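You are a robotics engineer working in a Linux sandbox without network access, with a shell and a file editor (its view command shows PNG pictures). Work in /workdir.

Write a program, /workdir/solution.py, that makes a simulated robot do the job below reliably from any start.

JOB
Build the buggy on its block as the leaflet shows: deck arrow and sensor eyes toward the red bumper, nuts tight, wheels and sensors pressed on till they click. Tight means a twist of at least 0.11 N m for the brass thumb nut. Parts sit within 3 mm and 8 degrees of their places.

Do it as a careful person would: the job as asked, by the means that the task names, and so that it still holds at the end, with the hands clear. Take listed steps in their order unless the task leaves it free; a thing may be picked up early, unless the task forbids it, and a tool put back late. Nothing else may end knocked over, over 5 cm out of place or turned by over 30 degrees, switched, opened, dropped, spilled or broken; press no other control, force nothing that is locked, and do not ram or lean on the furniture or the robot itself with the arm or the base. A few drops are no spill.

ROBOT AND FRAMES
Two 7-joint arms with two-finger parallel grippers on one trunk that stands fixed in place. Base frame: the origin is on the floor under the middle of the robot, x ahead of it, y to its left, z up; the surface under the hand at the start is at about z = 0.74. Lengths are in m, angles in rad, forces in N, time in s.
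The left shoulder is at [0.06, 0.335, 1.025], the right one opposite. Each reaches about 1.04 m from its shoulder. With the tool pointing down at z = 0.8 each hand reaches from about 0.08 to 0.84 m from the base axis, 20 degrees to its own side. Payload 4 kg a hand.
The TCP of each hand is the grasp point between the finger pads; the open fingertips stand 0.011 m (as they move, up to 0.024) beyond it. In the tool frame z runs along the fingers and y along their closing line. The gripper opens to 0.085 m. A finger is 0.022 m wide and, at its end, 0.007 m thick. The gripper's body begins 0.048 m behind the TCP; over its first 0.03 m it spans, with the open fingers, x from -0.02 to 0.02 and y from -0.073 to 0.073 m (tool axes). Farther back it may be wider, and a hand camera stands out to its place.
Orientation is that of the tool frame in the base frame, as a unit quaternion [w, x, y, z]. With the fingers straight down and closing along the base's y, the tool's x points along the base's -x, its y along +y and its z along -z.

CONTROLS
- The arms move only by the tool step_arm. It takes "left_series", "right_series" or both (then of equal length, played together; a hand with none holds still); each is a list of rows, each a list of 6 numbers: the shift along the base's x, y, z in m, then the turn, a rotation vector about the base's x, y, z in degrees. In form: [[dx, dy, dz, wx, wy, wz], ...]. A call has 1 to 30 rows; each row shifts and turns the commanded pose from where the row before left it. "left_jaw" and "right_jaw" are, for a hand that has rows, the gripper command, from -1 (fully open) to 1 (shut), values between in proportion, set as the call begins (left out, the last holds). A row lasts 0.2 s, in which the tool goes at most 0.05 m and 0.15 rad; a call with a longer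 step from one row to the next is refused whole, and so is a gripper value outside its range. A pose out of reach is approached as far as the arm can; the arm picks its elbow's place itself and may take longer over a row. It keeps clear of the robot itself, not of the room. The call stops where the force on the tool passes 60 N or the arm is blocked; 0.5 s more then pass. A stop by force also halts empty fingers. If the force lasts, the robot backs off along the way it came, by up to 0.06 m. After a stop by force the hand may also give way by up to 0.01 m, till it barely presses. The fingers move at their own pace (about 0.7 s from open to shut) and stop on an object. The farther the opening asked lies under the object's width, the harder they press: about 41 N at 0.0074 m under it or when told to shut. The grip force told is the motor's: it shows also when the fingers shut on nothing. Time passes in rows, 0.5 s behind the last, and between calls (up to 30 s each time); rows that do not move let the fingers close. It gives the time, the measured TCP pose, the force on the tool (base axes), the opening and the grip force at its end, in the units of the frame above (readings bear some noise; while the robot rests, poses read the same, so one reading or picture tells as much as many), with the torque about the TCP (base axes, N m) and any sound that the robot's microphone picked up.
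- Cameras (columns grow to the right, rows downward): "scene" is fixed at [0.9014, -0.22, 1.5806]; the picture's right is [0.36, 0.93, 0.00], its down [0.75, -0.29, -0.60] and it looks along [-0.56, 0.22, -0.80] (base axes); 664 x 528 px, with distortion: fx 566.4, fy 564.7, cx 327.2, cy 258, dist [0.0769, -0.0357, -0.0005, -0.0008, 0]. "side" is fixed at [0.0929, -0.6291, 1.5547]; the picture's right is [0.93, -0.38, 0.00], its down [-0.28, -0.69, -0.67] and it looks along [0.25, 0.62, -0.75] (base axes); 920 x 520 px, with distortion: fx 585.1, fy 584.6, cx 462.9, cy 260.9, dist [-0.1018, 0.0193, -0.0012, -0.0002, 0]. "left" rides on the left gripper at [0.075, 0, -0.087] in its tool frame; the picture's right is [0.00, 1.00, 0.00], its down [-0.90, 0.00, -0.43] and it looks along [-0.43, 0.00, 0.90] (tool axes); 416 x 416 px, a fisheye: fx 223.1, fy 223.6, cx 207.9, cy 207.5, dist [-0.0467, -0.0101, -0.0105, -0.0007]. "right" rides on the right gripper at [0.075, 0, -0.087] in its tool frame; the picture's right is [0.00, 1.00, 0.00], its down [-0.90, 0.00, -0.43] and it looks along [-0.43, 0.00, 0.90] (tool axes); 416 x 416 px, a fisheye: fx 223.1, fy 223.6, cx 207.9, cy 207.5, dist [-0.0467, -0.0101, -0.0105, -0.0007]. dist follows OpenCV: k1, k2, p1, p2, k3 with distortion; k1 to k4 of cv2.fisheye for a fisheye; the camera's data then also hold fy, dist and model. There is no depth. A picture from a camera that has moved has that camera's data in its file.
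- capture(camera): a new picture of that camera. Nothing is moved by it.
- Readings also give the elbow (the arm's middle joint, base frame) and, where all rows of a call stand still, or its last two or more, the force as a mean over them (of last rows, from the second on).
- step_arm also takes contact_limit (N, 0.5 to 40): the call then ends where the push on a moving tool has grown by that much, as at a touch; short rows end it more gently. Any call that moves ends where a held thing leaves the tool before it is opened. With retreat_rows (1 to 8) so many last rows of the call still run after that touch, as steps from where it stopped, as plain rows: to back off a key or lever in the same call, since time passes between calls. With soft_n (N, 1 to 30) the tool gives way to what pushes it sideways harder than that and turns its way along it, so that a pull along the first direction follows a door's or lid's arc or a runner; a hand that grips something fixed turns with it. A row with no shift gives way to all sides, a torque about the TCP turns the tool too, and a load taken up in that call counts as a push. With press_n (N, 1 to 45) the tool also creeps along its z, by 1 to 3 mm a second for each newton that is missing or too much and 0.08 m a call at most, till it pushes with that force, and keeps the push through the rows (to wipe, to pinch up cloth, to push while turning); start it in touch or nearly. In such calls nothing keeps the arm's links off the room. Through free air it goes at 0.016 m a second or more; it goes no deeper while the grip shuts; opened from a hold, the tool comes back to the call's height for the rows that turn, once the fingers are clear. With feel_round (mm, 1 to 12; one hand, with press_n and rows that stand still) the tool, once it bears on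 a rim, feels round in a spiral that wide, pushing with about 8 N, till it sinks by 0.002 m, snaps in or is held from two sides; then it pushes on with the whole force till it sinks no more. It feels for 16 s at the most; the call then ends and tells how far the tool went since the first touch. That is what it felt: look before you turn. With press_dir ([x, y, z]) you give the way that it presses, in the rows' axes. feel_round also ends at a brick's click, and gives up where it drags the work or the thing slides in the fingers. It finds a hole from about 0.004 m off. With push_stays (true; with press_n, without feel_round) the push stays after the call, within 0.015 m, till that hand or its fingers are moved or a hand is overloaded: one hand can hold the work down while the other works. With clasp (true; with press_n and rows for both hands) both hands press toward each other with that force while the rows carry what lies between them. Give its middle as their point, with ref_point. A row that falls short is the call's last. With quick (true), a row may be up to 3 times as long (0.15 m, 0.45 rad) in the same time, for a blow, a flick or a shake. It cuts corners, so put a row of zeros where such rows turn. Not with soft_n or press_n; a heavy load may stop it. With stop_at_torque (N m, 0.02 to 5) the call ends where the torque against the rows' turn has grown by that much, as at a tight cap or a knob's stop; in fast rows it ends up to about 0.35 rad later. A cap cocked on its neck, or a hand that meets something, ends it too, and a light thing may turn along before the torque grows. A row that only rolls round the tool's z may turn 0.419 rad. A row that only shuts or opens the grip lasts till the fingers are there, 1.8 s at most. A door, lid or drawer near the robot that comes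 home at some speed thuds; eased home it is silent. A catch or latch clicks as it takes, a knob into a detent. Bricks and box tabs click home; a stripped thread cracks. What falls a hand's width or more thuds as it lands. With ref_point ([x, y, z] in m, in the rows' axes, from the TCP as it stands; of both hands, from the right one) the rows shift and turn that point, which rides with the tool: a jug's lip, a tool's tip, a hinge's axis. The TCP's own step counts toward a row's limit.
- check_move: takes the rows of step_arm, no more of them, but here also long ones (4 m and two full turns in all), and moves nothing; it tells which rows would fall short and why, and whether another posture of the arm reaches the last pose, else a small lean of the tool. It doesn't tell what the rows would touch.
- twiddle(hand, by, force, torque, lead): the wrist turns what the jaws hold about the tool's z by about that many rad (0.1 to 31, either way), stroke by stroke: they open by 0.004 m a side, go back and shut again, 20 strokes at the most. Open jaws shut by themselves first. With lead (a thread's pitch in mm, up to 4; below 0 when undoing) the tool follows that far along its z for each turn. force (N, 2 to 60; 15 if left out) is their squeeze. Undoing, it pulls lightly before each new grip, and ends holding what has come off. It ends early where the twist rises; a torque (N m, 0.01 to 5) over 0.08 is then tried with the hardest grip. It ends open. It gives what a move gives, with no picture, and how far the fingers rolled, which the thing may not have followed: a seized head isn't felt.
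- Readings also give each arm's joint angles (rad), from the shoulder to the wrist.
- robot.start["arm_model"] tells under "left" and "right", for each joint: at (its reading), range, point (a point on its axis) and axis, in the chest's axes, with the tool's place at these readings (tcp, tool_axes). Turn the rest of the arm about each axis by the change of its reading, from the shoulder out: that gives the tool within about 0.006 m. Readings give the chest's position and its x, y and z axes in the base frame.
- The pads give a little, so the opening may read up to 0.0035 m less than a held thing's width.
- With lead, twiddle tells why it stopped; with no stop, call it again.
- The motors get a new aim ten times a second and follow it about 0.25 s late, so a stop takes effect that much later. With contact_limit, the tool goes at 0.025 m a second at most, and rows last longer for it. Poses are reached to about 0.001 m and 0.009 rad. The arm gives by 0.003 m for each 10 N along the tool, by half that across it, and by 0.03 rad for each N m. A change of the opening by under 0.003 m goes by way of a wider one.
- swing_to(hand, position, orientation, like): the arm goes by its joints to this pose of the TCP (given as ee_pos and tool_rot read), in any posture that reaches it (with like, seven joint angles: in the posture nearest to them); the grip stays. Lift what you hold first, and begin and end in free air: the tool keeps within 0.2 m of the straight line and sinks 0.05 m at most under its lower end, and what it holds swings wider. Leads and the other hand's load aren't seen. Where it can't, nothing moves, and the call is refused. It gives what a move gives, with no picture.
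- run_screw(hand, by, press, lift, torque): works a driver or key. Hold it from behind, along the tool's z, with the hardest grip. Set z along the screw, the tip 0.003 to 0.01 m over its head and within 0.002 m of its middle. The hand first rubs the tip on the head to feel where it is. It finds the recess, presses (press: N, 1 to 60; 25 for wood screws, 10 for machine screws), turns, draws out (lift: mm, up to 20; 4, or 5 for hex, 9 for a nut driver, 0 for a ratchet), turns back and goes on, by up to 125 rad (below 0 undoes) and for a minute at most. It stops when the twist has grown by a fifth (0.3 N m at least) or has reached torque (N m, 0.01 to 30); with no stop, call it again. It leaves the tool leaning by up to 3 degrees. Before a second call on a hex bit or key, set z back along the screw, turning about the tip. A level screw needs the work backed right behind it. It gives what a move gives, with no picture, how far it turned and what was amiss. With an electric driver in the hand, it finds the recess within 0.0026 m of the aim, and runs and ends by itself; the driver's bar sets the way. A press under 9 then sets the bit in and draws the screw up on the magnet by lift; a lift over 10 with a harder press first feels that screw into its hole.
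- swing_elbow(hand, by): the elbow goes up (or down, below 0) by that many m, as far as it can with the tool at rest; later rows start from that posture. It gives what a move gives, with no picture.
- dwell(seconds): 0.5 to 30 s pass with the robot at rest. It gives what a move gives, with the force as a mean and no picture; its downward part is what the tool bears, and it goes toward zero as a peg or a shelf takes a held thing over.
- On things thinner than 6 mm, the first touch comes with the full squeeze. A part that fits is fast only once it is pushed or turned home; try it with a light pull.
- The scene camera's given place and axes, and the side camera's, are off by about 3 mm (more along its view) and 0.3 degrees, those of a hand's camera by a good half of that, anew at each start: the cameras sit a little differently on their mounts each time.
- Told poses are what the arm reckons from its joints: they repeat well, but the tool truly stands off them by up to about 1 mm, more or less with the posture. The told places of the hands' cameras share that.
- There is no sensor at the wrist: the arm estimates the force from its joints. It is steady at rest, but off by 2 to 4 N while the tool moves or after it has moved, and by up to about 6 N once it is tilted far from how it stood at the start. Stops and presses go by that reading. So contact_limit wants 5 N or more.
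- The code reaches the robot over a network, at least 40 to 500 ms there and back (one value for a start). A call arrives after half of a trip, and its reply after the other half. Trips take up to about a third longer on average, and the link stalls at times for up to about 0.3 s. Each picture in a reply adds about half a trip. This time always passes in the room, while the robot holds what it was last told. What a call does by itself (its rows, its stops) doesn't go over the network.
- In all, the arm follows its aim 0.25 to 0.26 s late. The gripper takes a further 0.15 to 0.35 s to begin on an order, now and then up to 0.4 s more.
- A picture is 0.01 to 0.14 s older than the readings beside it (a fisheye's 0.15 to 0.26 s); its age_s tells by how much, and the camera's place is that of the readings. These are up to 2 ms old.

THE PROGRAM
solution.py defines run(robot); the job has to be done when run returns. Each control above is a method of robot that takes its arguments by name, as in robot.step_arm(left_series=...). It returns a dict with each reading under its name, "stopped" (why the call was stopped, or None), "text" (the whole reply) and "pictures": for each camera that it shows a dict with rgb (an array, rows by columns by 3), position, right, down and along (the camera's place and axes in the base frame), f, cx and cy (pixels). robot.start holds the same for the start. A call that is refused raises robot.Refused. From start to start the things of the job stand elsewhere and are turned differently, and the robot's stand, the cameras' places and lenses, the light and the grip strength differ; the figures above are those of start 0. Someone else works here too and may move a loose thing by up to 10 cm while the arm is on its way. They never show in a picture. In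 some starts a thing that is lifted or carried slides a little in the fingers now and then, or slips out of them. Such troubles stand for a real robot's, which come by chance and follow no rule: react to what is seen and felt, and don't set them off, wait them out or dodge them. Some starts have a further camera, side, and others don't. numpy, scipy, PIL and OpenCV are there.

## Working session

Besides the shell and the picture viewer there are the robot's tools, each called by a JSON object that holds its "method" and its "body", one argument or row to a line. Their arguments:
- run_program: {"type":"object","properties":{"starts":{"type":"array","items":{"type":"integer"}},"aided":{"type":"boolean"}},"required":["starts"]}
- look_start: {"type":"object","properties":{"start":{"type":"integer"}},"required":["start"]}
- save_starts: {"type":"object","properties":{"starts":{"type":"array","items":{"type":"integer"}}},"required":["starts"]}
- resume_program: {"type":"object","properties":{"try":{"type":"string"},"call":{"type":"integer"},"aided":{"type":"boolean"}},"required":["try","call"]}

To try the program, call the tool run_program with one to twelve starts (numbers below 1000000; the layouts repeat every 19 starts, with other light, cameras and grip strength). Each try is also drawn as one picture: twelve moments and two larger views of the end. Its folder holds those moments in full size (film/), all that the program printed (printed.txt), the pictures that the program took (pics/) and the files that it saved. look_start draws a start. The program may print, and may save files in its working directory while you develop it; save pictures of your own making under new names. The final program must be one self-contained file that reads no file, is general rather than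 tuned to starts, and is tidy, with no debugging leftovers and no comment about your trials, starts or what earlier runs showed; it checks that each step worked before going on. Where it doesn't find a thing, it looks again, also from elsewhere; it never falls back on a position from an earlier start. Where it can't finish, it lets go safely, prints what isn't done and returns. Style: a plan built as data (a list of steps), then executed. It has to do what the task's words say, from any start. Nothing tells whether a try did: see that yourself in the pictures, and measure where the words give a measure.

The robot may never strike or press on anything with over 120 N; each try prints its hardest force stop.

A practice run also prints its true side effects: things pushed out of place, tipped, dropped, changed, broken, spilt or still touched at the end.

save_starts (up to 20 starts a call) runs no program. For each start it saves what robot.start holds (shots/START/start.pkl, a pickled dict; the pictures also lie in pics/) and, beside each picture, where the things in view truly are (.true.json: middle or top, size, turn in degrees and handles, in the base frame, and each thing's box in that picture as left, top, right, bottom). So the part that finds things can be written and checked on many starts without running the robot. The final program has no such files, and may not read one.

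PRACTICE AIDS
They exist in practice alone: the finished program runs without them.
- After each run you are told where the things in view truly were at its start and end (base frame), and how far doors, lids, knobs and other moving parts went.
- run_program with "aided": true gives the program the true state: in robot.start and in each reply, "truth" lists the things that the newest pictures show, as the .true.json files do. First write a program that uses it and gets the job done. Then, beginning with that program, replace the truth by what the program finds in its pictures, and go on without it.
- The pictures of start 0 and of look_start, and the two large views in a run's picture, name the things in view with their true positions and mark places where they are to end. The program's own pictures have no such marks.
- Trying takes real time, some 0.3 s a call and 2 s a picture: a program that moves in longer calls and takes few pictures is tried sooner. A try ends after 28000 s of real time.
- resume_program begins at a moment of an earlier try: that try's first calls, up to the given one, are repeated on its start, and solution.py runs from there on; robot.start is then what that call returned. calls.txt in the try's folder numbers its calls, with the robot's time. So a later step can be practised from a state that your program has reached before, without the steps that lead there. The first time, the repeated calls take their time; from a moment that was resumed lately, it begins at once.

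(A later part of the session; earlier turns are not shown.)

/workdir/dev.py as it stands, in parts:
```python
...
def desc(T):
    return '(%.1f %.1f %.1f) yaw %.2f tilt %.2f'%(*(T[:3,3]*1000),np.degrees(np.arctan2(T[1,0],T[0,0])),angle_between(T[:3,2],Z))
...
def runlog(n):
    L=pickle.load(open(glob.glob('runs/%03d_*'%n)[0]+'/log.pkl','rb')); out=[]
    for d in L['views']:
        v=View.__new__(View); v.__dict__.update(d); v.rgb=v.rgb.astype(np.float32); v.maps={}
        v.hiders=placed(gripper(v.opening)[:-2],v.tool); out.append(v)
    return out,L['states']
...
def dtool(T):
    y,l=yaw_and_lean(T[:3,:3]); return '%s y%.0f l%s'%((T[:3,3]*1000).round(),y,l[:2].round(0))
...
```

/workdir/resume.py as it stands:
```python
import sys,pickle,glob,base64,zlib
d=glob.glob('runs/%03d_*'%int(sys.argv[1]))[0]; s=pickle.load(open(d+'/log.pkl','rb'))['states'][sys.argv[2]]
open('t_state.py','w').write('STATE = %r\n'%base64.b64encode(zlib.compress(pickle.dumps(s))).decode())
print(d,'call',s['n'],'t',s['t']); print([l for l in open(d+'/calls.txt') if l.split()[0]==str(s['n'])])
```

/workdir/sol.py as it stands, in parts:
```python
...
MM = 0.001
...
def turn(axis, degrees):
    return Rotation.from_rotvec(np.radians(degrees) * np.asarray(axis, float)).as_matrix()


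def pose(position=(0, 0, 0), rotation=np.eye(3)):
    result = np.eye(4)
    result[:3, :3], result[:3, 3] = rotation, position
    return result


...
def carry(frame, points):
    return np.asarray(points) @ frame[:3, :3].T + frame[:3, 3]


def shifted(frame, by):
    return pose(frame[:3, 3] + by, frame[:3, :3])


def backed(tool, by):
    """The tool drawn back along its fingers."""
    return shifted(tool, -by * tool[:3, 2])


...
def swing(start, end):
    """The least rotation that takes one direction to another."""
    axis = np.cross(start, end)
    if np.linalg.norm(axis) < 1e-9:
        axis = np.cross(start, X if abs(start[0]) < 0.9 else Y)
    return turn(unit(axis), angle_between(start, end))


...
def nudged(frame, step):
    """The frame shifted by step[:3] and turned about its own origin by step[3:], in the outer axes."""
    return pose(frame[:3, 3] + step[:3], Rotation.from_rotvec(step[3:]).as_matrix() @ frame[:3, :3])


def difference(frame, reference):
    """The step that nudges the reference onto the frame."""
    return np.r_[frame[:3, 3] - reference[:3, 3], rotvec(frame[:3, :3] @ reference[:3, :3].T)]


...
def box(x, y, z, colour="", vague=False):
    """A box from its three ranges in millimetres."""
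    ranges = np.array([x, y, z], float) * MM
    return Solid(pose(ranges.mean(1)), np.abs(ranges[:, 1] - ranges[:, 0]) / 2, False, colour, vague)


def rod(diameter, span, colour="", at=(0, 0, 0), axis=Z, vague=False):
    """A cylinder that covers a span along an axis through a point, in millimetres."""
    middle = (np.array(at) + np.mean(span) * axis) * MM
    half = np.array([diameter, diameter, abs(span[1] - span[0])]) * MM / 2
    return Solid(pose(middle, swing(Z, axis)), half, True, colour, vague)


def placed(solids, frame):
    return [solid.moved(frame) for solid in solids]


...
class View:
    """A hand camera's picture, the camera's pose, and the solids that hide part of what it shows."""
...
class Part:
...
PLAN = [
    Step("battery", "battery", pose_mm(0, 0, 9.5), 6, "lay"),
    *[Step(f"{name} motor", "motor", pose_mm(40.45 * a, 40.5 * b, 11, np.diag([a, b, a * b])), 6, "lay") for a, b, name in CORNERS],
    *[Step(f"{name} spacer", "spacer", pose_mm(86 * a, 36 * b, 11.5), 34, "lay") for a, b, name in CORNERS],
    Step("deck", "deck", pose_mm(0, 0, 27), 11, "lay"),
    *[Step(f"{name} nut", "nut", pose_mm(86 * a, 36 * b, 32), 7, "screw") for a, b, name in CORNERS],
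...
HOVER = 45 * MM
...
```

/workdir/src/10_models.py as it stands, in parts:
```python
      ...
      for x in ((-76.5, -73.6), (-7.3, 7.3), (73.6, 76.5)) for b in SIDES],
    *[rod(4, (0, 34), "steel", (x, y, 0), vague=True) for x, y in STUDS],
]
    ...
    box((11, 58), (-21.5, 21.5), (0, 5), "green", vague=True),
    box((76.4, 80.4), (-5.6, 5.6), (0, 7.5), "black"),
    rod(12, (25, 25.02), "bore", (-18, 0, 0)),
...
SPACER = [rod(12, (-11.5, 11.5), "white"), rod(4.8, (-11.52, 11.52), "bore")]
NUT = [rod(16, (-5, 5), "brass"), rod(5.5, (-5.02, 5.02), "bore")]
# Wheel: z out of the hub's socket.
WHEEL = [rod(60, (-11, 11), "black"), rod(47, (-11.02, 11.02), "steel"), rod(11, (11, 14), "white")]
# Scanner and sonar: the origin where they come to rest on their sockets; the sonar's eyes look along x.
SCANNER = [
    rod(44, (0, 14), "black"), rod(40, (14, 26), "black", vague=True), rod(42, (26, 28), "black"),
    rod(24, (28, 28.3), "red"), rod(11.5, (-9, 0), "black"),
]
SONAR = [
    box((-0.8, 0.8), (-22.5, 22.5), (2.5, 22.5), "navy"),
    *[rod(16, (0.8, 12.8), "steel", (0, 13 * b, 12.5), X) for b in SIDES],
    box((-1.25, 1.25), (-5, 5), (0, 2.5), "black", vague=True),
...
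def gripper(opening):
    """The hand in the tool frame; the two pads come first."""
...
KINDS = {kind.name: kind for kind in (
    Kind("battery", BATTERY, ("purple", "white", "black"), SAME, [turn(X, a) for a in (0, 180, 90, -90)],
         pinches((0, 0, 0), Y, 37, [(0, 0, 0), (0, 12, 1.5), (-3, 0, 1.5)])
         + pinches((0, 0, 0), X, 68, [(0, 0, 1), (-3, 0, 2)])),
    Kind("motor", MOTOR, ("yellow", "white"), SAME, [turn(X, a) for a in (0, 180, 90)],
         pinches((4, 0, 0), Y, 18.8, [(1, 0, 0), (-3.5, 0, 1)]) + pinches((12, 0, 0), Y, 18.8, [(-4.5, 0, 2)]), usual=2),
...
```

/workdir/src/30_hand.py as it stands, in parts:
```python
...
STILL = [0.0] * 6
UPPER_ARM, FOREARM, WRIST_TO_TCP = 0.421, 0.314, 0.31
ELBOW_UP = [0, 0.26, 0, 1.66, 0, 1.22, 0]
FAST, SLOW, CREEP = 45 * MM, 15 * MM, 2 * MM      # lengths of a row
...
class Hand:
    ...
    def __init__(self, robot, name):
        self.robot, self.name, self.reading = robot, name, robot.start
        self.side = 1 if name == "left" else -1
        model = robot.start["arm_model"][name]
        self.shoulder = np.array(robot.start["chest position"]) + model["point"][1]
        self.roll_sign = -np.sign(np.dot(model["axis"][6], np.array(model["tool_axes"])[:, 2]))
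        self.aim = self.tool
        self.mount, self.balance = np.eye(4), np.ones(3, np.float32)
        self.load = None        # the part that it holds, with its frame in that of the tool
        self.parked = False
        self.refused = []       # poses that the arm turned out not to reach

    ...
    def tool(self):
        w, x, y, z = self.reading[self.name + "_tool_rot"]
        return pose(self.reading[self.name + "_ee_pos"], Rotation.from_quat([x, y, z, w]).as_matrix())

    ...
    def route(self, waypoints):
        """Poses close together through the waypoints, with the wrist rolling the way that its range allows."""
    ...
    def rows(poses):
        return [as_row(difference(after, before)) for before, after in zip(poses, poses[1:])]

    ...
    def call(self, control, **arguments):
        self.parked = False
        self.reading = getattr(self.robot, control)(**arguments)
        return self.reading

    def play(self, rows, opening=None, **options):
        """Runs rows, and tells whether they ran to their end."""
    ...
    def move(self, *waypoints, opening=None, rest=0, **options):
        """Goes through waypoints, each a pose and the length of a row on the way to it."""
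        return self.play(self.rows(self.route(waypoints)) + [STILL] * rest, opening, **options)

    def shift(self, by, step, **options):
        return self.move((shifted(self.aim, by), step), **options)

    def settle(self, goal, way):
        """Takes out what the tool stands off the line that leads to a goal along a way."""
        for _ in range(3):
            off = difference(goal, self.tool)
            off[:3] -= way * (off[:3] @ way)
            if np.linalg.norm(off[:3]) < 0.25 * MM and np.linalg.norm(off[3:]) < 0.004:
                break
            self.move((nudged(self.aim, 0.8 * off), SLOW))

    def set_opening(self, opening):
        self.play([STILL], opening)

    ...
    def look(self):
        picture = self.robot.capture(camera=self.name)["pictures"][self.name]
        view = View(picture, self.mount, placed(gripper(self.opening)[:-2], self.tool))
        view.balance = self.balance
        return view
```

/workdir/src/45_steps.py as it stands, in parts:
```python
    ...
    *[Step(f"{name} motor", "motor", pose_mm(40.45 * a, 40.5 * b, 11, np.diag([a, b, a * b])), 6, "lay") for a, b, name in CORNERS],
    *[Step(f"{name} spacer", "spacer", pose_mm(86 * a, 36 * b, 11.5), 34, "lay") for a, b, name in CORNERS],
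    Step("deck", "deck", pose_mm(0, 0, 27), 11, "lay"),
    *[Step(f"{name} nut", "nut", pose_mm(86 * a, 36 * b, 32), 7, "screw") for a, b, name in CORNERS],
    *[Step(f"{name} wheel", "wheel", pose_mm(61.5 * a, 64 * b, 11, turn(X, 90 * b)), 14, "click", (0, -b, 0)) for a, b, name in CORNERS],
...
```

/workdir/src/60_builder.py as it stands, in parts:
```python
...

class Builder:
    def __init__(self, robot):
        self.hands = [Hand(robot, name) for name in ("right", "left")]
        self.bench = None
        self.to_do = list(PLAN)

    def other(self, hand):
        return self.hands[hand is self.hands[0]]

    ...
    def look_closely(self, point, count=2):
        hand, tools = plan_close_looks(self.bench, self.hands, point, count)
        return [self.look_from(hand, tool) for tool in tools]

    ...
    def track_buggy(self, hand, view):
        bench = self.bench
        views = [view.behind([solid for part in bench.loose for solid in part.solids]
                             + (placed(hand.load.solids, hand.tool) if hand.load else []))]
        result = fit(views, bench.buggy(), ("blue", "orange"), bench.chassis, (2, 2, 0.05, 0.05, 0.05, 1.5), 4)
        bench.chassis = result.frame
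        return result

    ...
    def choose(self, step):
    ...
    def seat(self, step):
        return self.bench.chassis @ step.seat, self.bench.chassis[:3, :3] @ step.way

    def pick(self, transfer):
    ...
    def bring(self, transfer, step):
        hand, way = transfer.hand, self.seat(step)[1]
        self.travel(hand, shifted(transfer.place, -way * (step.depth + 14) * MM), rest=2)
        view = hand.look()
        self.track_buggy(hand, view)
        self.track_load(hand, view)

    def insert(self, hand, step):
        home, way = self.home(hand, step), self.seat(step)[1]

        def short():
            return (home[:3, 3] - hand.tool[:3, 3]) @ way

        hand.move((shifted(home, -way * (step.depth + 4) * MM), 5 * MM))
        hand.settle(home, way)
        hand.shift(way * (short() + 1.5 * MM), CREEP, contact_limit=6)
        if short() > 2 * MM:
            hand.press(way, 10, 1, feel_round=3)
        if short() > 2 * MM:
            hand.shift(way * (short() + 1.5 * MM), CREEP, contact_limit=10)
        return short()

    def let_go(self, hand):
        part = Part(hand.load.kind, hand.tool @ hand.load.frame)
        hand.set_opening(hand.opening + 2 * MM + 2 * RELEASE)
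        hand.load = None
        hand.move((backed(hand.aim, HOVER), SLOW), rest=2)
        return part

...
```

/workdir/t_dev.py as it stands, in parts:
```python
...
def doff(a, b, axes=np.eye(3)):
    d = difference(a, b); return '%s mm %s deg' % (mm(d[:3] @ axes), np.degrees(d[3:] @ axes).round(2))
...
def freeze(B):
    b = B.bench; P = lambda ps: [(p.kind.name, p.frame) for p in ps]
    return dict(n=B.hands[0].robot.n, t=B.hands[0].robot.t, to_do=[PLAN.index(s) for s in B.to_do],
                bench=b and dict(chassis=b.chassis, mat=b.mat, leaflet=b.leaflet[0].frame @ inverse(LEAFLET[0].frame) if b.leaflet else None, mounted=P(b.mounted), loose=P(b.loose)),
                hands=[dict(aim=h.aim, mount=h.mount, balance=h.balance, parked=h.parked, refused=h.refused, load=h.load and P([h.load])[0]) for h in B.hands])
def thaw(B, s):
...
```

View /workdir/start0/pics/000_scene.png

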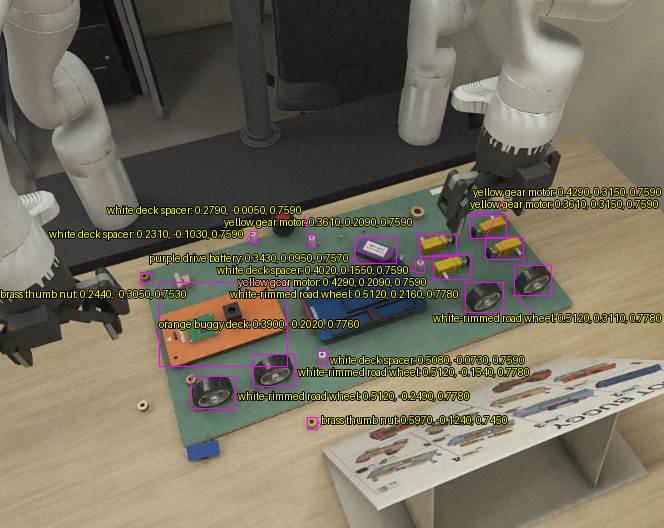

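```bash
cd /workdir && python - <<'EOF'
import re
def sub(f,a,b):
    s=open(f).read(); assert s.count(a)==1,(f,a,s.count(a)); open(f,'w').write(s.replace(a,b))
m='src/10_models.py'
sub(m,'rod(4, (0, 34), "steel"','rod(4, (0, 31.5), "steel"')
sub(m,'box((76.4, 80.4), (-5.6, 5.6), (0, 7.5), "black")','box((76.5, 80.1), (-5.55, 5.55), (0, 7.8), "black")')
sub(m,'NUT = [rod(16, (-5, 5), "brass"), rod(5.5, (-5.02, 5.02), "bore")]','NUT = [rod(15.5, (-5, 5), "brass"), rod(5.8, (-5.02, 5.02), "bore")]')
sub(m,'WHEEL = [rod(60, (-11, 11), "black"), rod(47, (-11.02, 11.02), "steel"), rod(11, (11, 14), "white")]','WHEEL = [rod(59.7, (-9.7, 9.7), "black"), rod(45, (-9.72, 9.72), "steel"), rod(11.3, (9.7, 14), "white")]')
sub(m,'rod(44, (0, 14), "black"), rod(40, (14, 26), "black", vague=True), rod(42, (26, 28), "black"),\n    rod(24, (28, 28.3), "red")','rod(44, (0, 13), "black"), rod(42, (13, 28), "black"),\n    rod(24.5, (28, 28.3), "red")')
sub(m,'box((-0.8, 0.8), (-22.5, 22.5), (2.5, 22.5), "navy"),\n    *[rod(16, (0.8, 12.8), "steel", (0, 13 * b, 12.5), X)','box((-0.8, 0.8), (-22.4, 22.4), (2.5, 22.7), "navy"),\n    *[rod(16, (0.8, 12), "steel", (0, 13 * b, 12.7), X)')
s='src/45_steps.py'
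sub(s,'11.5), 34, "lay"','11.5), 31.5, "lay"')
sub(s,'27), 11, "lay"','27), 8.5, "lay"')
sub(s,'32), 7, "screw"','32), 4.5, "screw"')
h='src/30_hand.py'
sub(h,'''        return self.play(self.rows(self.route(waypoints)) + [STILL] * rest, opening, **options)
''','''        arrived = self.play(self.rows(self.route(waypoints)) + [STILL] * rest, opening, **options)
        if not options:
            self.aim = nudged(self.aim, 0.4 * difference(self.tool, self.aim))
        return arrived
''')
t=open(h).read(); i=t.index('    def settle'); j=t.index('    def set_opening'); open(h,'w').write(t[:i]+t[j:])
sub(h,'''        view = View(picture, self.mount, placed(gripper(self.opening)[:-2], self.tool))
''','''        self.misplacings.append(picture["position"] - carry(self.tool, CAMERA_PLACE))
        picture = {**picture, "position": picture["position"] - np.mean(self.misplacings, 0)}
        view = View(picture, self.mount, placed(gripper(self.opening)[:-2], self.tool))
''')
sub(h,'''        self.load = None  ''','''        self.misplacings = []   # how far the camera's told places were from those that follow from the tool's
        self.load = None  ''')
sub(h,'ELBOW_UP = [','CAMERA_PLACE = np.array([0.075, 0, -0.0875])\nELBOW_UP = [')
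sub('t_dev.py','refused=h.refused,','refused=h.refused, misplacings=h.misplacings[-40:],')
EOF
grep -n "camera\|0.087" start0/pics/000_left.json | head; python - <<'EOF'
import pickle
s=pickle.load(open('/workdir/shots/3/start.pkl','rb'))
print(s.keys()); print(s['text'][:1500])
print({k:v for k,v in s['pictures']['left'].items() if k!='rgb'})
EOF
tail -30 runs/008_start0/printed.txt | cut -c1-260
```

```text
dict_keys(['stopped', 'text', 'time', 'left_ee_pos', 'left_tool_rot', 'left_ft_force', 'left_ft_torque', 'left_grip_width', 'left_finger_force', 'left_joint angles', 'left_elbow', 'right_ee_pos', 'right_tool_rot', 'right_ft_force', 'right_ft_torque', 'right_grip_width', 'right_finger_force', 'right_joint angles', 'right_elbow', 'chest position', 'chest axes', 'pictures', 'arm_model'])
time: 0.0
left_ee_pos: [0.3763, 0.0146, 1.015]
left_tool_rot: [0.001, -0.001, 1.0, 0.0]
left_ft_force: [0.0, 0.0, 0.0]
left_ft_torque: [0.0, 0.0, 0.0]
left_grip_width: 0.0851
left_finger_force: 0.0
left_joint angles: [0.689, 0.361, -0.131, 1.517, 0.049, 1.264, 2.314]
left_elbow: [0.1781, 0.24, 1.4192]
right_ee_pos: [0.4178, -0.5167, 1.0993]
right_tool_rot: [-0.001, -0.001, 1.0, -0.001]
right_ft_force: [0.0, 0.0, 0.0]
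right_ft_torque: [0.0, 0.0, 0.0]
right_grip_width: 0.0851
right_finger_force: 0.1
right_joint angles: [0.019, 0.237, 0.663, 1.457, -0.145, 1.497, -2.501]
right_elbow: [0.1629, -0.335, 1.4328]
chest position: [-0.0001, 0.0, 1.0248]
chest axes: [[1.0, 0.0004, 0.0], [-0.0004, 1.0, 0.0], [0.0, 0.0, 1.0]]
{'position': array([0.3013, 0.0148, 1.1024]), 'right': array([-1.1e-03,  1.0e+00, -5.0e-04]), 'down': array([0.9027, 0.0013, 0.4303]), 'along': array([ 4.303e-01,  1.000e-04, -9.027e-01]), 'f': 223.1, 'cx': 207.9, 'cy': 207.5, 'fy': 223.6, 'dist': array([-0.0467, -0.0101, -0.0105, -0.0007]), 'model': 'fisheye', 'age_s': 0.2}
  #293 look 33 do [399.8 121.2 853.4] y87 l[-3. -0.] off aim [0.4 3.1 1.9] mm [-0.07 -0.11  0.23] deg [  8.  30. -30. 112.  19.  41.  44.]
 buggy [-0.1  0.  -0.1] mm [-0.01 -0.03 -0.06] deg (430.1 27.6 775.6) yaw -93.6 tilt 0.3 0.48695991833184593 1320
DONE rear right spacer [ 0.8  0.2 -0. ] mm [-0.13  0.05 -0.  ] deg
STATE s9 call 293 t 650.6
STEP 9 deck
 plan deck (389.7 -202.2 765.9) yaw -90.0 tilt 0.1 0.1s left cost 0.1 grip 0.0 m5 pick [ 389.7 -184.1  794.2] y90 l[-0. -0.] place [431.   45.8 830.9] y86 l[-0. -0.]
  #294 t655 step_ l n11 {'left_jaw': 0.15} -> [ 389.8 -181.7  839.9] w36.5 F[ 1.6  2.  -0.9]  
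  #295 look 34 pick [ 389.8 -181.7  839.9] y90 l[-0.  0.] off aim [0.1 2.4 0.7] mm [-0.2   0.11 -0.15] deg [ 46.  53. -23.  65.  20.  65.  21.]
 locate True [ 0.   0.7 -0.1] mm [-0.    0.01  0.01] deg (389.8 -201.5 765.8) yaw -90.0 tilt 0.0
  #296 t657 step_ l n2  -> [ 389.7 -180.3  825.3] w36.5 F[ 0.5  1.7 -0.4]  
  #297 t659 step_ l n8 {'contact_limit': 8} -> [ 389.8 -180.4  795.4] w36.5 F[ 0.1  1.3 -1.1]  
  #298 t661 step_ l n1 {'left_jaw': 1.0} -> [ 389.9 -180.5  795.9] w25.9 F[1.4 1.7 0.1]  
  #299 t662 step_ l n2  -> [ 389.8 -180.8  816. ] w25.9 F[ 1.   1.  -2.1]  
  #300 t665 step_ l n11  -> [431.2  49.2 857.8] w25.9 F[ 2.5  0.5 -1.9]  
  #301 look 35 bring [431.2  49.2 857.8] y87 l[-0.  0.] off aim [0.2 3.3 1.9] mm [-0.26  0.19  0.22] deg [ 19.  36. -26.  98.  19.  50.  39.]
 buggy [0. 0. 0.] mm [0. 0. 0.] deg (430.1 27.6 775.6) yaw -93.6 tilt 0.3 0.0 0
 load [ 0.3 -0.2  0.9] mm [-0.19 -0.15 -0.2 ] deg 0.8470999385344439
STATE i9 call 301 t 665.1
  #302 t667 step_ l n2  -> [431.1  52.1 850.3] w25.9 F[ 1.6  0.6 -2.4]  
  #303 t668 step_ l n1  -> [431.2  49.7 849.7] w25.9 F[ 1.   0.8 -2.1]  
  #304 t669 step_ l n1  -> [430.8  49.  850.7] w25.9 F[ 0.5  1.4 -1.3]  
  #305 t670 step_ l n1  -> [431.   49.6 849.6] w25.9 F[0.7 0.5 0.1]  
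  #306 t673 step_ l n9 {'contact_limit': 6} -> [431.1  49.3 832.4] w25.9 F[ 3.  -1.   1.9]  
 inserted short -1.1 [ 0.1  0.2 -1.1] mm [0.01 0.04 0.18] deg
  #307 t674 step_ l n1 {'left_jaw': 0.23} -> [430.9  49.5 832. ] w33.1 F[2.2 0.7 0.7]  
  #308 t676 step_ l n6  -> [430.8  49.5 877.2] w33.1 F[ 1.6  0.1 -1.8]  
  #309 look 36 do [430.8  49.5 877.2] y86 l[-0. -0.] off aim [0.4 2.8 1.3] mm [-0.23  0.15  0.03] deg [ 19.  34. -27.  97.  19.  52.  40.]
 buggy [-3. -0. -0.] mm [-0.   0.  -0.2] deg (427.1 27.5 775.6) yaw -93.8 tilt 0.3 0.07446414339340644 1078
DONE deck [-0.7  2.6 -1.5] mm [-0.19  0.12  0.24] deg
STATE end call 309 t 676.2
```

View /workdir/runs/008_start0/film.png

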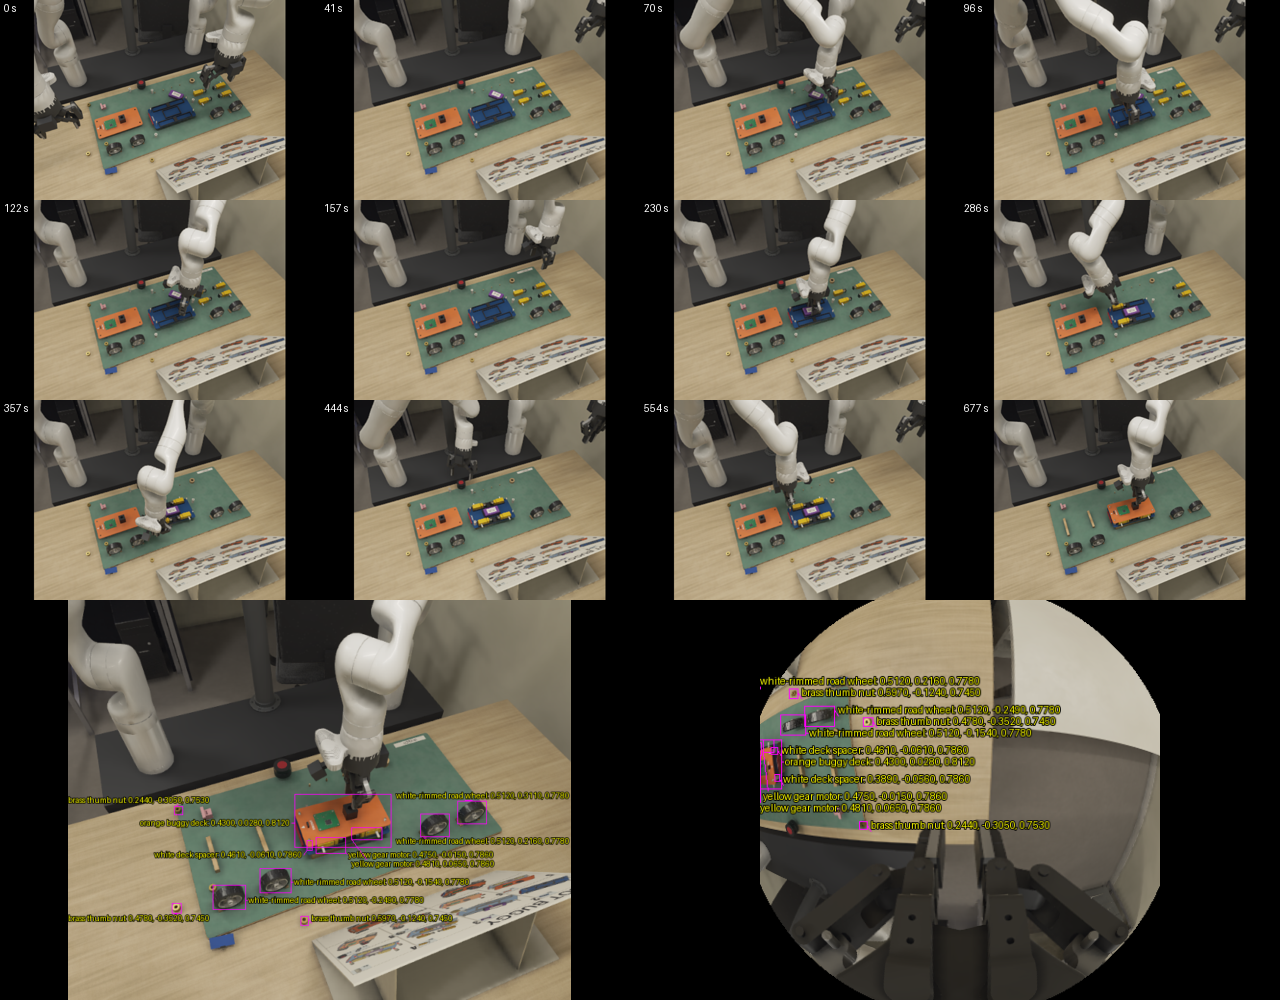

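```bash
cd /workdir && grep -n "misplacings" src/30_hand.py | head -3; python - <<'EOF'
def sub(f,a,b):
    s=open(f).read(); assert s.count(a)==1,(f,a,s.count(a)); open(f,'w').write(s.replace(a,b))
b='src/60_builder.py'
t=open(b).read(); i=t.index('    def insert'); j=t.index('    def let_go')
t=t[:i]+'''    def insert(self, hand, step):
        home, way = self.home(hand, step), self.seat(step)[1]

        def short():
            return (home[:3, 3] - hand.tool[:3, 3]) @ way

        hand.move((shifted(home, -way * (step.depth + 6) * MM), 5 * MM))
        across = swing(Z, way)[:, :2]
        for offset in PECKS:
            hand.move((shifted(home, across @ offset - way * (step.depth + 2.5) * MM), 5 * MM))
            hand.move((shifted(home, across @ offset + way * 1.5 * MM), CREEP), contact_limit=6)
            if short() < (step.depth - 2) * MM:
                break
            hand.shift(-way * 3 * MM, 5 * MM)
        return short()

'''+t[j:]
t=t.replace('''class Builder:''','''PECKS = [np.zeros(2)] + [radius * MM * turn(Z, angle)[:2, 0] for radius, count in ((0.9, 5), (1.8, 9)) for angle in np.arange(count) * 720 / count]


class Builder:''')
open(b,'w').write(t)
EOF
python - <<'EOF'
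import sys; sys.path.insert(0,'/workdir')
import os; os.chdir('/workdir'); os.system('./build.sh')
from dev import *
vs,S=runlog(8); s=S['end']
for k,f in s['bench']['loose']: print(k,desc(f))
print(desc(s['bench']['mat']))
for h in s['hands']: print(dtool(h['aim']),h['parked'])
EOF
cat > t_main.py <<'EOF'
def fix(B):
    b=B.bench
    b.chassis=pose((.4302,.0275,.7755),turn(Z,-93.6))
    b.mounted=[Part(KINDS[s.kind],s.seat) for s in PLAN[:10]]
    b.loose=[p for p in b.loose if p.kind.name not in('scanner','sonar')]
    b.loose+=[Part(KINDS['scanner'],pose((.2247,-.0419,.7566))),Part(KINDS['sonar'],pose((.5903,-.2844,.7462),turn(Z,170.4)@turn(Y,53.5)))]
    for h in B.hands: h.misplacings=[]
def main(B):
    fix(B); b=B.bench
    for h in B.hands: h.aim=h.tool
    for step,(tq,force,lead) in zip(PLAN[10:12],((0.15,15,0.7),(0.2,15,1.0))):
        tr=B.choose(step); h=tr.hand
        B.pick(tr); B.bring(tr,step)
        home=B.home(h,step)
        h.move((shifted(home,Z*12*MM),5*MM)); h.move((shifted(home,Z*8*MM),5*MM))
        h.move((shifted(home,-Z*2*MM),1*MM),contact_limit=6); print('touch',doff(h.tool,home))
        h.look()
        for k in range(4):
            r=h.call('twiddle',hand=h.name,by=31,force=force,torque=tq,lead=lead); h.aim=h.tool
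            print(r['text'][-700:]); print('at',doff(h.tool,home),r[h.name+'_ft_torque'])
            h.look()
            if 'twist' in str(r['stopped']) or 'tight' in r['text']: break
        h.load=None
        h.move((backed(h.aim,HOVER),SLOW),rest=2)
        b.mounted.append(Part(KINDS['nut'],step.seat))
        B.track_buggy(h,h.look())
        B.look_closely((b.chassis@step.seat)[:3,3],2)
EOF
python resume.py 8 end; ./build.sh t_dev.py t_state.py t_main.py; python -c "import solution"
```

```text
40:        self.misplacings = []   # how far the camera's told places were from those that follow from the tool's
167:        self.misplacings.append(picture["position"] - carry(self.tool, CAMERA_PLACE))
168:        picture = {**picture, "position": picture["position"] - np.mean(self.misplacings, 0)}
wheel (510.0 -153.8 777.9) yaw 0.38 tilt 89.99
wheel (509.7 216.6 777.8) yaw -0.05 tilt 89.99
wheel (509.6 311.5 777.8) yaw 0.44 tilt 90.00
wheel (510.0 -248.8 777.9) yaw -0.38 tilt 90.00
nut (466.8 -275.5 752.9) yaw -89.99 tilt 0.01
nut (243.3 -305.6 752.9) yaw -89.99 tilt 0.01
nut (596.6 -123.9 744.9) yaw -89.99 tilt 0.01
nut (477.4 -352.8 744.9) yaw -89.99 tilt 0.01
scanner (221.4 -44.5 748.9) yaw 0.00 tilt 0.00
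sonar (590.0 -285.0 755.0) yaw 170.00 tilt 90.00
(394.9 29.9 747.9) yaw -89.99 tilt 0.01
[ 420. -540. 1060.] y180 l[ 0. -0.] True
[430.  47. 876.] y86 l[-0. -0.] False
runs/008_start0 call 309 t 676.2
['309 676.6 s capture\n']
```

{"method": "resume_program", "body": {
  "try": "008_start0",
  "call": 309
}}

```text
start 0: the program ran to its end; ended at 1113 s after 51 calls; force stops 0; side effects: none; picture: runs/009_start0/film.png
truly, at the start (base frame, m): purple drive battery middle [0.343, 0.095, 0.757], turned -138.0 degrees; yellow gear motor middle [0.361, 0.209, 0.759], turned 90.0 degrees; white deck spacer middle [0.279, -0.005, 0.759], turned 147.0 degrees; yellow gear motor middle [0.429, 0.209, 0.759], turned 90.0 degrees; white deck spacer middle [0.231, -0.103, 0.759], turned 84.0 degrees; yellow gear motor middle [0.361, 0.315, 0.759], turned -90.0 degrees; white deck spacer middle [0.508, -0.073, 0.759], turned 5.0 degrees; yellow gear motor middle [0.429, 0.315, 0.759], turned -90.0 degrees; white deck spacer middle [0.402, 0.155, 0.759], turned -139.0 degrees; orange buggy deck middle [0.39, -0.202, 0.776], turned -90.0 degrees; white-rimmed road wheel middle [0.512, 0.216, 0.778], turned -90.0 degrees; white-rimmed road wheel middle [0.512, 0.311, 0.778], turned -90.0 degrees; white-rimmed road wheel middle [0.512, -0.154, 0.778], turned -90.0 degrees; white-rimmed road wheel middle [0.512, -0.249, 0.778], turned -90.0 degrees; brass thumb nut middle [0.597, -0.124, 0.745], turned 77.0 degrees; brass thumb nut middle [0.244, -0.305, 0.753], turned 5.0 degrees
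truly, at the end (base frame, m): purple drive battery middle [0.426, 0.025, 0.784], turned 86.0 degrees; yellow gear motor middle [0.375, -0.011, 0.786], turned 85.0 degrees; white deck spacer middle [0.383, -0.057, 0.786], turned 169.0 degrees; yellow gear motor middle [0.47, -0.018, 0.786], turned 86.0 degrees; white deck spacer middle [0.397, 0.114, 0.786], turned 63.0 degrees; yellow gear motor middle [0.381, 0.069, 0.786], turned -94.0 degrees; white deck spacer middle [0.455, -0.063, 0.786], turned -44.0 degrees; yellow gear motor middle [0.476, 0.062, 0.786], turned -95.0 degrees; white deck spacer middle [0.468, 0.108, 0.786], turned -118.0 degrees; orange buggy deck middle [0.425, 0.026, 0.812], turned -95.0 degrees; white-rimmed road wheel middle [0.512, 0.216, 0.778], turned -90.0 degrees; white-rimmed road wheel middle [0.512, 0.311, 0.778], turned -90.0 degrees; white-rimmed road wheel middle [0.512, -0.154, 0.778], turned -90.0 degrees; white-rimmed road wheel middle [0.512, -0.249, 0.778], turned -90.0 degrees; brass thumb nut middle [0.454, -0.063, 0.806], turned 66.0 degrees; brass thumb nut middle [0.244, -0.305, 0.753], turned 5.0 degrees
ght_joint angles: [1.246, 0.703, 0.841, 1.88, -0.663, 0.904, -3.037]
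right_elbow: [0.155, -0.0711, 1.343]
chest position: [0.0001, -0.0, 1.0247]
chest axes: [[1.0, 0.0, 0.0], [0.0, 1.0, 0.0], [0.0, 0.0, 1.0]]
fingers rolled: 15.708
strokes: 6
at [-5.2 -0.6 -0.1] mm [  4.39   3.21 149.16] deg [-0.16, 0.27, 0.02]
  #351 look 13 main [383.5 -55.6 828.3] y10 l[-1.  2.] off aim [0. 0. 0.] mm [0. 0. 0.] deg [  71.   40.   48.  108.  -38.   52. -174.]
  #352 t1095 twidd r n0 {'by': 31, 'force': 15, 'torque': 0.2, 'lead': 1.0} -> [383.1 -56.7 827.5] w22.3 F[ 0.4 -1.1  0.5] STOP t the wrist rose to the torque asked for fingers rolled: 5.864 | strokes: 4
t_grip_width: 0.0331
left_finger_force: 0.0
left_joint angles: [-0.272, 0.155, -0.031, 1.644, 0.007, 1.342, 0.241]
left_elbow: [0.121, 0.3529, 1.4412]
right_ee_pos: [0.3831, -0.0567, 0.8275]
right_tool_rot: [-0.017, -0.585, 0.811, 0.005]
right_ft_force: [0.4, -1.1, 0.5]
right_mean force: [0.37, -1.1, 0.49]
right_ft_torque: [0.15, 0.18, -0.09]
right_grip_width: 0.0223
right_finger_force: 0.1
right_joint angles: [1.063, 0.623, 0.548, 1.876, -0.45, 0.803, -2.159]
right_elbow: [0.1859, -0.1158, 1.3648]
chest position: [0.0001, -0.0, 1.0247]
chest axes: [[1.0, 0.0, 0.0], [0.0, 1.0, 0.0], [0.0, 0.0, 1.0]]
fingers rolled: 5.864
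strokes: 4
stopped: the twist at the wrist rose to the torque asked for
at [-5.6 -1.7 -0.9] mm [  -4.26   -2.71 -149.25] deg [0.15, 0.18, -0.09]
  #353 look 14 main [383.1 -56.7 827.5] y72 l[-1.  2.] off aim [0. 0. 0.] mm [0. 0. 0.] deg [  61.   36.   31.  107.  -26.   46. -124.]
  #354 t1097 step_ r n6  -> [384.6 -56.4 872.7] w22.3 F[ 0.6  0.1 -1.1]  
  #355 look 15 main [384.6 -56.4 872.7] y72 l[-1.  2.] off aim [-0.  -0.1  0.1] mm [-0.  0. -0.] deg [  63.   31.   34.  105.  -22.   53. -127.]
 buggy [-4.6 -2.4 -0. ] mm [ 0.01 -0.01 -0.67] deg (425.6 25.8 775.3) yaw -94.6 tilt 0.1 0.35824653203155904 399
  #356 t1102 step_ r n10 {'right_jaw': -1.0} -> [385.6 -73.8 854.3] w85.2 F[ 1.4 -1.3  0. ]  
  #357 look 16 look_from [385.6 -73.8 854.3] y100 l[20.  4.] off aim [-0.   0.   0.1] mm [-0.    0.17  0.06] deg [ 34.  27.  14. 117. -42.  40. -68.]
  #358 t1109 step_ r n30 {'right_jaw': -1.0} -> [368.  -52.7 853.8] w85.2 F[2.3 2.1 0.2]  
  #359 t1112 step_ r n8 {'right_jaw': -1.0} -> [365.3 -49.9 854. ] w85.2 F[3.3 1.1 0.2]  
  #360 look 17 look_from [365.3 -49.9 854. ] y-20 l[ -7. -19.] off aim [-0.8  0.8 -0.1] mm [-0.    0.    0.07] deg [ 44.  29. -17. 116.  45.  41.  66.]
STATE end call 360 t 1111.8
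```

```bash
cd /workdir; grep -v "^left_\|^right_\|^chest\|^time\|^t_\|^ght_" runs/009_start0/printed.txt | cut -c1-330 | head -110
```

```text
 plan nut (596.6 -123.9 744.9) yaw -90.0 tilt 0.0 0.4s right cost 0.8 grip 0.0 m5 pick [ 596.6 -123.9  766.1] y-135 l[-0.  0.] place [460.7 -60.6 828.7] y-139 l[0. 0.]
  #310 t681 step_ l n14  -> [ 420.3  419.9 1059.7] w33.1 F[ 0.9  1.7 -1. ]  
  #311 t687 step_ r n20 {'right_jaw': 0.39} -> [ 596.6 -124.8  811. ] w26.4 F[ 2.3 -0.6 -1.2]  
  #312 look 0 pick [ 596.6 -124.8  811. ] y-135 l[ 0. -0.] off aim [-0.  -0.5 -0.1] mm [ 0.03 -0.07  0.17] deg [ 15.  50. -11.  76.  10.  55.  17.]
 locate True [-0.4  0.9 -0. ] mm [-0.  0.  0.] deg (596.2 -123.0 744.9) yaw -90.0 tilt 0.0
  #313 t689 step_ r n2  -> [ 595.8 -123.5  795.3] w26.4 F[ 0.6 -0.4  1.1]  
  #314 t691 step_ r n8 {'contact_limit': 8} -> [ 596.2 -123.4  766.1] w26.4 F[2.  0.1 1.2]  
  #315 t693 step_ r n1 {'right_jaw': 1.0} -> [ 596.1 -123.5  766. ] w15.1 F[ 1.1 -0.1  1.3]  
  #316 t694 step_ r n2  -> [ 595.8 -123.6  786. ] w15.1 F[ 2.   1.2 -1.1]  
  #317 t697 step_ r n9  -> [460.4 -61.2 847.3] w15.1 F[ 1.6 -0.4  1. ]  
  #318 look 1 bring [460.4 -61.2 847.3] y-139 l[-0. -0.] off aim [-0.2 -0.4  0.1] mm [-0.04 -0.09 -0.04] deg [ 27.  37. -11.  95.   9.  49.   0.]
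 buggy [ 0.1  0.8 -0.1] mm [-0.06 -0.09  0.1 ] deg (430.3 28.3 775.4) yaw -93.5 tilt 0.1 0.4011708575362452 826
 load [-0.2 -0.1  0.1] mm [0.   2.14 0.  ] deg 0.8046762539629413
  #319 t699 step_ r n2  -> [461.5 -59.2 841.4] w15.1 F[ 0.8  0.1 -0.8]  
  #320 t700 step_ r n1  -> [461.3 -59.  836.7] w15.1 F[ 1.6 -0.2 -0.3]  
  #321 t702 step_ r n10 {'contact_limit': 6} -> [461.4 -59.5 831.7] w14.9 F[0.4 1.2 0.6] STOP row 7 (right hand): the force on the tool changed by as much as  
touch [-0.  -0.1  2.9] mm [0.18 0.14 0.14] deg
  #322 look 2 main [461.4 -59.5 831.7] y-139 l[-1.  2.] off aim [0. 0. 0.] mm [0. 0. 0.] deg [ 27.  39. -10.  93.   9.  50.   0.]
  #323 t765 twidd r n0 {'by': 31, 'force': 15, 'torque': 0.15, 'lead': 0.7} -> [460.2 -60.2 828.8] w22.3 F[ 2.1  0.8 -0.5]  fingers rolled: 16.232 | strokes: 6
ce: [0.53, 0.51, 0.15]
fingers rolled: 16.232
strokes: 6
at [-1.2 -0.8 -0. ] mm [  4.29   3.08 149.61] deg [-0.08, 0.31, 0.13]
  #324 look 3 main [460.2 -60.2 828.8] y11 l[-1.  1.] off aim [0. 0. 0.] mm [0. 0. 0.] deg [  61.   45.   46.   96.  -37.   57. -171.]
  #325 t838 twidd r n0 {'by': 31, 'force': 15, 'torque': 0.15, 'lead': 0.7} -> [460.1 -60.6 826.2] w22.3 F[ 0.8 -0.8  0.8]  fingers rolled: 15.708 | strokes: 6
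 [0.85, 2.6, 1.01]
fingers rolled: 15.708
strokes: 6
at [-1.3 -1.2 -2.6] mm [  4.7    2.39 149.27] deg [0.19, 0.16, 0.02]
  #326 look 4 main [460.1 -60.6 826.2] y11 l[-0.  2.] off aim [0. 0. 0.] mm [0. 0. 0.] deg [  61.   45.   45.   96.  -38.   57. -171.]
  #327 t878 twidd r n0 {'by': 31, 'force': 15, 'torque': 0.15, 'lead': 0.7} -> [460.6 -60.8 825.9] w22.3 F[0.1 0.7 0.7] STOP t the wrist rose to the torque asked for fingers rolled: 5.864 | strokes: 4
ft_grip_width: 0.0331
fingers rolled: 5.864
strokes: 4
stopped: the twist at the wrist rose to the torque asked for
at [-0.8 -1.4 -2.9] mm [  -3.19   -2.4  -131.58] deg [-0.05, 0.14, 0.0]
  #328 look 5 main [460.6 -60.8 825.9] y90 l[-0.  2.] off aim [0. 0. 0.] mm [0. 0. 0.] deg [  49.   40.   25.   96.  -21.   50. -106.]
  #329 t880 step_ r n6  -> [462.3 -61.  870.7] w22.3 F[ 2.9  2.  -1.2]  
  #330 look 6 main [462.3 -61.  870.7] y90 l[-0.  1.] off aim [ 0.3 -0.3 -0.1] mm [-0.   -0.1  -0.05] deg [  50.   36.   27.   93.  -19.   57. -107.]
 buggy [ 0.6 -1.3 -0. ] mm [ 0.01 -0.01 -0.45] deg (430.9 27.0 775.4) yaw -93.9 tilt 0.1 0.38344243817569956 350
  #331 t885 step_ r n8 {'right_jaw': -1.0} -> [463.7 -77.9 854.4] w85.2 F[ 0.7 -0.9  0.3]  
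  #332 look 7 look_from [463.7 -77.9 854.4] y100 l[20.  4.] off aim [-0.1  0.1 -0.1] mm [0.01 0.18 0.01] deg [ 27.  34.  12. 103. -37.  47. -71.]
  #333 t892 step_ r n30 {'right_jaw': -1.0} -> [446.2 -57.6 854.6] w85.2 F[2.1 2.5 0.4]  
  #334 t895 step_ r n8 {'right_jaw': -1.0} -> [443.1 -54.5 854.3] w85.2 F[1.7 2.  1.1]  
  #335 look 8 look_from [443.1 -54.5 854.3] y-20 l[ -7. -19.] off aim [-1.   0.6 -0.1] mm [ 0.06  0.06 -0.2 ] deg [ 32.  34. -22. 108.  47.  44.  74.]
 plan nut (466.8 -275.5 752.9) yaw -90.0 tilt 0.0 0.5s right cost 0.3 grip 0.0 m5 pick [ 466.8 -275.5  774.1] y-165 l[-0.  0.] place [389.  -56.3 828.6] y-139 l[-0. -0.]
  #336 t902 step_ r n25 {'right_jaw': 0.39} -> [ 466.1 -275.4  819.3] w25.9 F[ 2.5  1.3 -0.8]  
  #337 look 9 pick [ 466.1 -275.4  819.3] y-165 l[-0.  0.] off aim [-0.4  0.   0.1] mm [-0.01  0.06  0.1 ] deg [  9.  32.   2. 111.  -1.  37.   9.]
 locate True [ 0.3  1.5 -0. ] mm [ 0.  0. -0.] deg (467.1 -274.0 752.9) yaw -90.0 tilt 0.0
  #338 t904 step_ r n2  -> [ 466.9 -273.5  804.5] w25.9 F[ 0.3 -0.7  0.7]  
  #339 t907 step_ r n8 {'contact_limit': 8} -> [ 466.5 -273.8  773.7] w25.9 F[1.9 1.3 1.4]  
  #340 t908 step_ r n1 {'right_jaw': 1.0} -> [ 466.7 -273.7  774.1] w14.4 F[1.9 1.  1.3]  
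  #341 t910 step_ r n2  -> [ 466.6 -273.6  793.8] w14.4 F[ 0.5  0.6 -0.7]  
  #342 t913 step_ r n11  -> [388.3 -55.3 846.6] w14.4 F[1.6 0.5 0.7]  
  #343 look 10 bring [388.3 -55.3 846.6] y-139 l[ 0. -0.] off aim [-0.4  0.6 -0.3] mm [ 0.05 -0.01 -0.05] deg [ 36.  31.  -6. 107.   5.  43.  -3.]
 buggy [-0.7  1.2 -0.1] mm [ 0.04 -0.05 -0.03] deg (430.2 28.1 775.3) yaw -94.0 tilt 0.1 0.5417769037086568 484
 load [-0.1 -0.2  0. ] mm [-0.    2.08  0.  ] deg 0.7180995659584227
  #344 t915 step_ r n2  -> [389.  -54.7 840.2] w14.4 F[-0.9  0.4  2.1]  
  #345 t916 step_ r n1  -> [389.1 -54.6 837.1] w14.4 F[-0.5  1.4  2. ]  
  #346 t919 step_ r n11 {'contact_limit': 6} -> [388.2 -54.9 831.8] w14.4 F[1.  1.6 0.2] STOP row 10 (right hand): the force on the tool changed by as much as 
touch [-0.5  0.1  3.4] mm [-0.08  0.03  0.04] deg
  #347 look 11 main [388.2 -54.9 831.8] y-139 l[-2.  2.] off aim [0. 0. 0.] mm [0. 0. 0.] deg [ 36.  34.  -6. 105.   5.  44.  -3.]
  #348 t983 twidd r n0 {'by': 31, 'force': 15, 'torque': 0.2, 'lead': 1.0} -> [386.1 -55.6 830.4] w22.3 F[ 3.2 -0.3  0.1]  fingers rolled: 16.232 | strokes: 6
[-0.33, 1.04, 0.46]
fingers rolled: 16.232
strokes: 6
at [-2.6 -0.6  2. ] mm [  4.52   3.77 149.48] deg [0.16, 0.44, 0.0]
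  #349 look 12 main [386.1 -55.6 830.4] y11 l[-1.  2.] off aim [0. 0. 0.] mm [0. 0. 0.] deg [  72.   41.   49.  107.  -38.   53. -174.]
  #350 t1055 twidd r n0 {'by': 31, 'force': 15, 'torque': 0.2, 'lead': 1.0} -> [383.5 -55.6 828.3] w22.3 F[1.8 1.6 1.9]  fingers rolled: 15.708 | strokes: 6
 force: [1.33, 0.31, 1.3]
fingers rolled: 15.708
strokes: 6
at [-5.2 -0.6 -0.1] mm [  4.39   3.21 149.16] deg [-0.16, 0.27, 0.02]
  #351 look 13 main [383.5 -55.6 828.3] y10 l[-1.  2.] off aim [0. 0. 0.] mm [0. 0. 0.] deg [  71.   40.   48.  108.  -38.   52. -174.]
  #352 t1095 twidd r n0 {'by': 31, 'force': 15, 'torque': 0.2, 'lead': 1.0} -> [383.1 -56.7 827.5] w22.3 F[ 0.4 -1.1  0.5] STOP t the wrist rose to the torque asked for fingers rolled: 5.864 | strokes: 4
fingers rolled: 5.864
strokes: 4
stopped: the twist at the wrist rose to the torque asked for
at [-5.6 -1.7 -0.9] mm [  -4.26   -2.71 -149.25] deg [0.15, 0.18, -0.09]
  #353 look 14 main [383.1 -56.7 827.5] y72 l[-1.  2.] off aim [0. 0. 0.] mm [0. 0. 0.] deg [  61.   36.   31.  107.  -26.   46. -124.]
  #354 t1097 step_ r n6  -> [384.6 -56.4 872.7] w22.3 F[ 0.6  0.1 -1.1]  
  #355 look 15 main [384.6 -56.4 872.7] y72 l[-1.  2.] off aim [-0.  -0.1  0.1] mm [-0.  0. -0.] deg [  63.   31.   34.  105.  -22.   53. -127.]
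 buggy [-4.6 -2.4 -0. ] mm [ 0.01 -0.01 -0.67] deg (425.6 25.8 775.3) yaw -94.6 tilt 0.1 0.35824653203155904 399
  #356 t1102 step_ r n10 {'right_jaw': -1.0} -> [385.6 -73.8 854.3] w85.2 F[ 1.4 -1.3  0. ]  
  #357 look 16 look_from [385.6 -73.8 854.3] y100 l[20.  4.] off aim [-0.   0.   0.1] mm [-0.    0.17  0.06] deg [ 34.  27.  14. 117. -42.  40. -68.]
  #358 t1109 step_ r n30 {'right_jaw': -1.0} -> [368.  -52.7 853.8] w85.2 F[2.3 2.1 0.2]  
  #359 t1112 step_ r n8 {'right_jaw': -1.0} -> [365.3 -49.9 854. ] w85.2 F[3.3 1.1 0.2]  
  #360 look 17 look_from [365.3 -49.9 854. ] y-20 l[ -7. -19.] off aim [-0.8  0.8 -0.1] mm [-0.    0.    0.07] deg [ 44.  29. -17. 116.  45.  41.  66.]
STATE end call 360 t 1111.8
```

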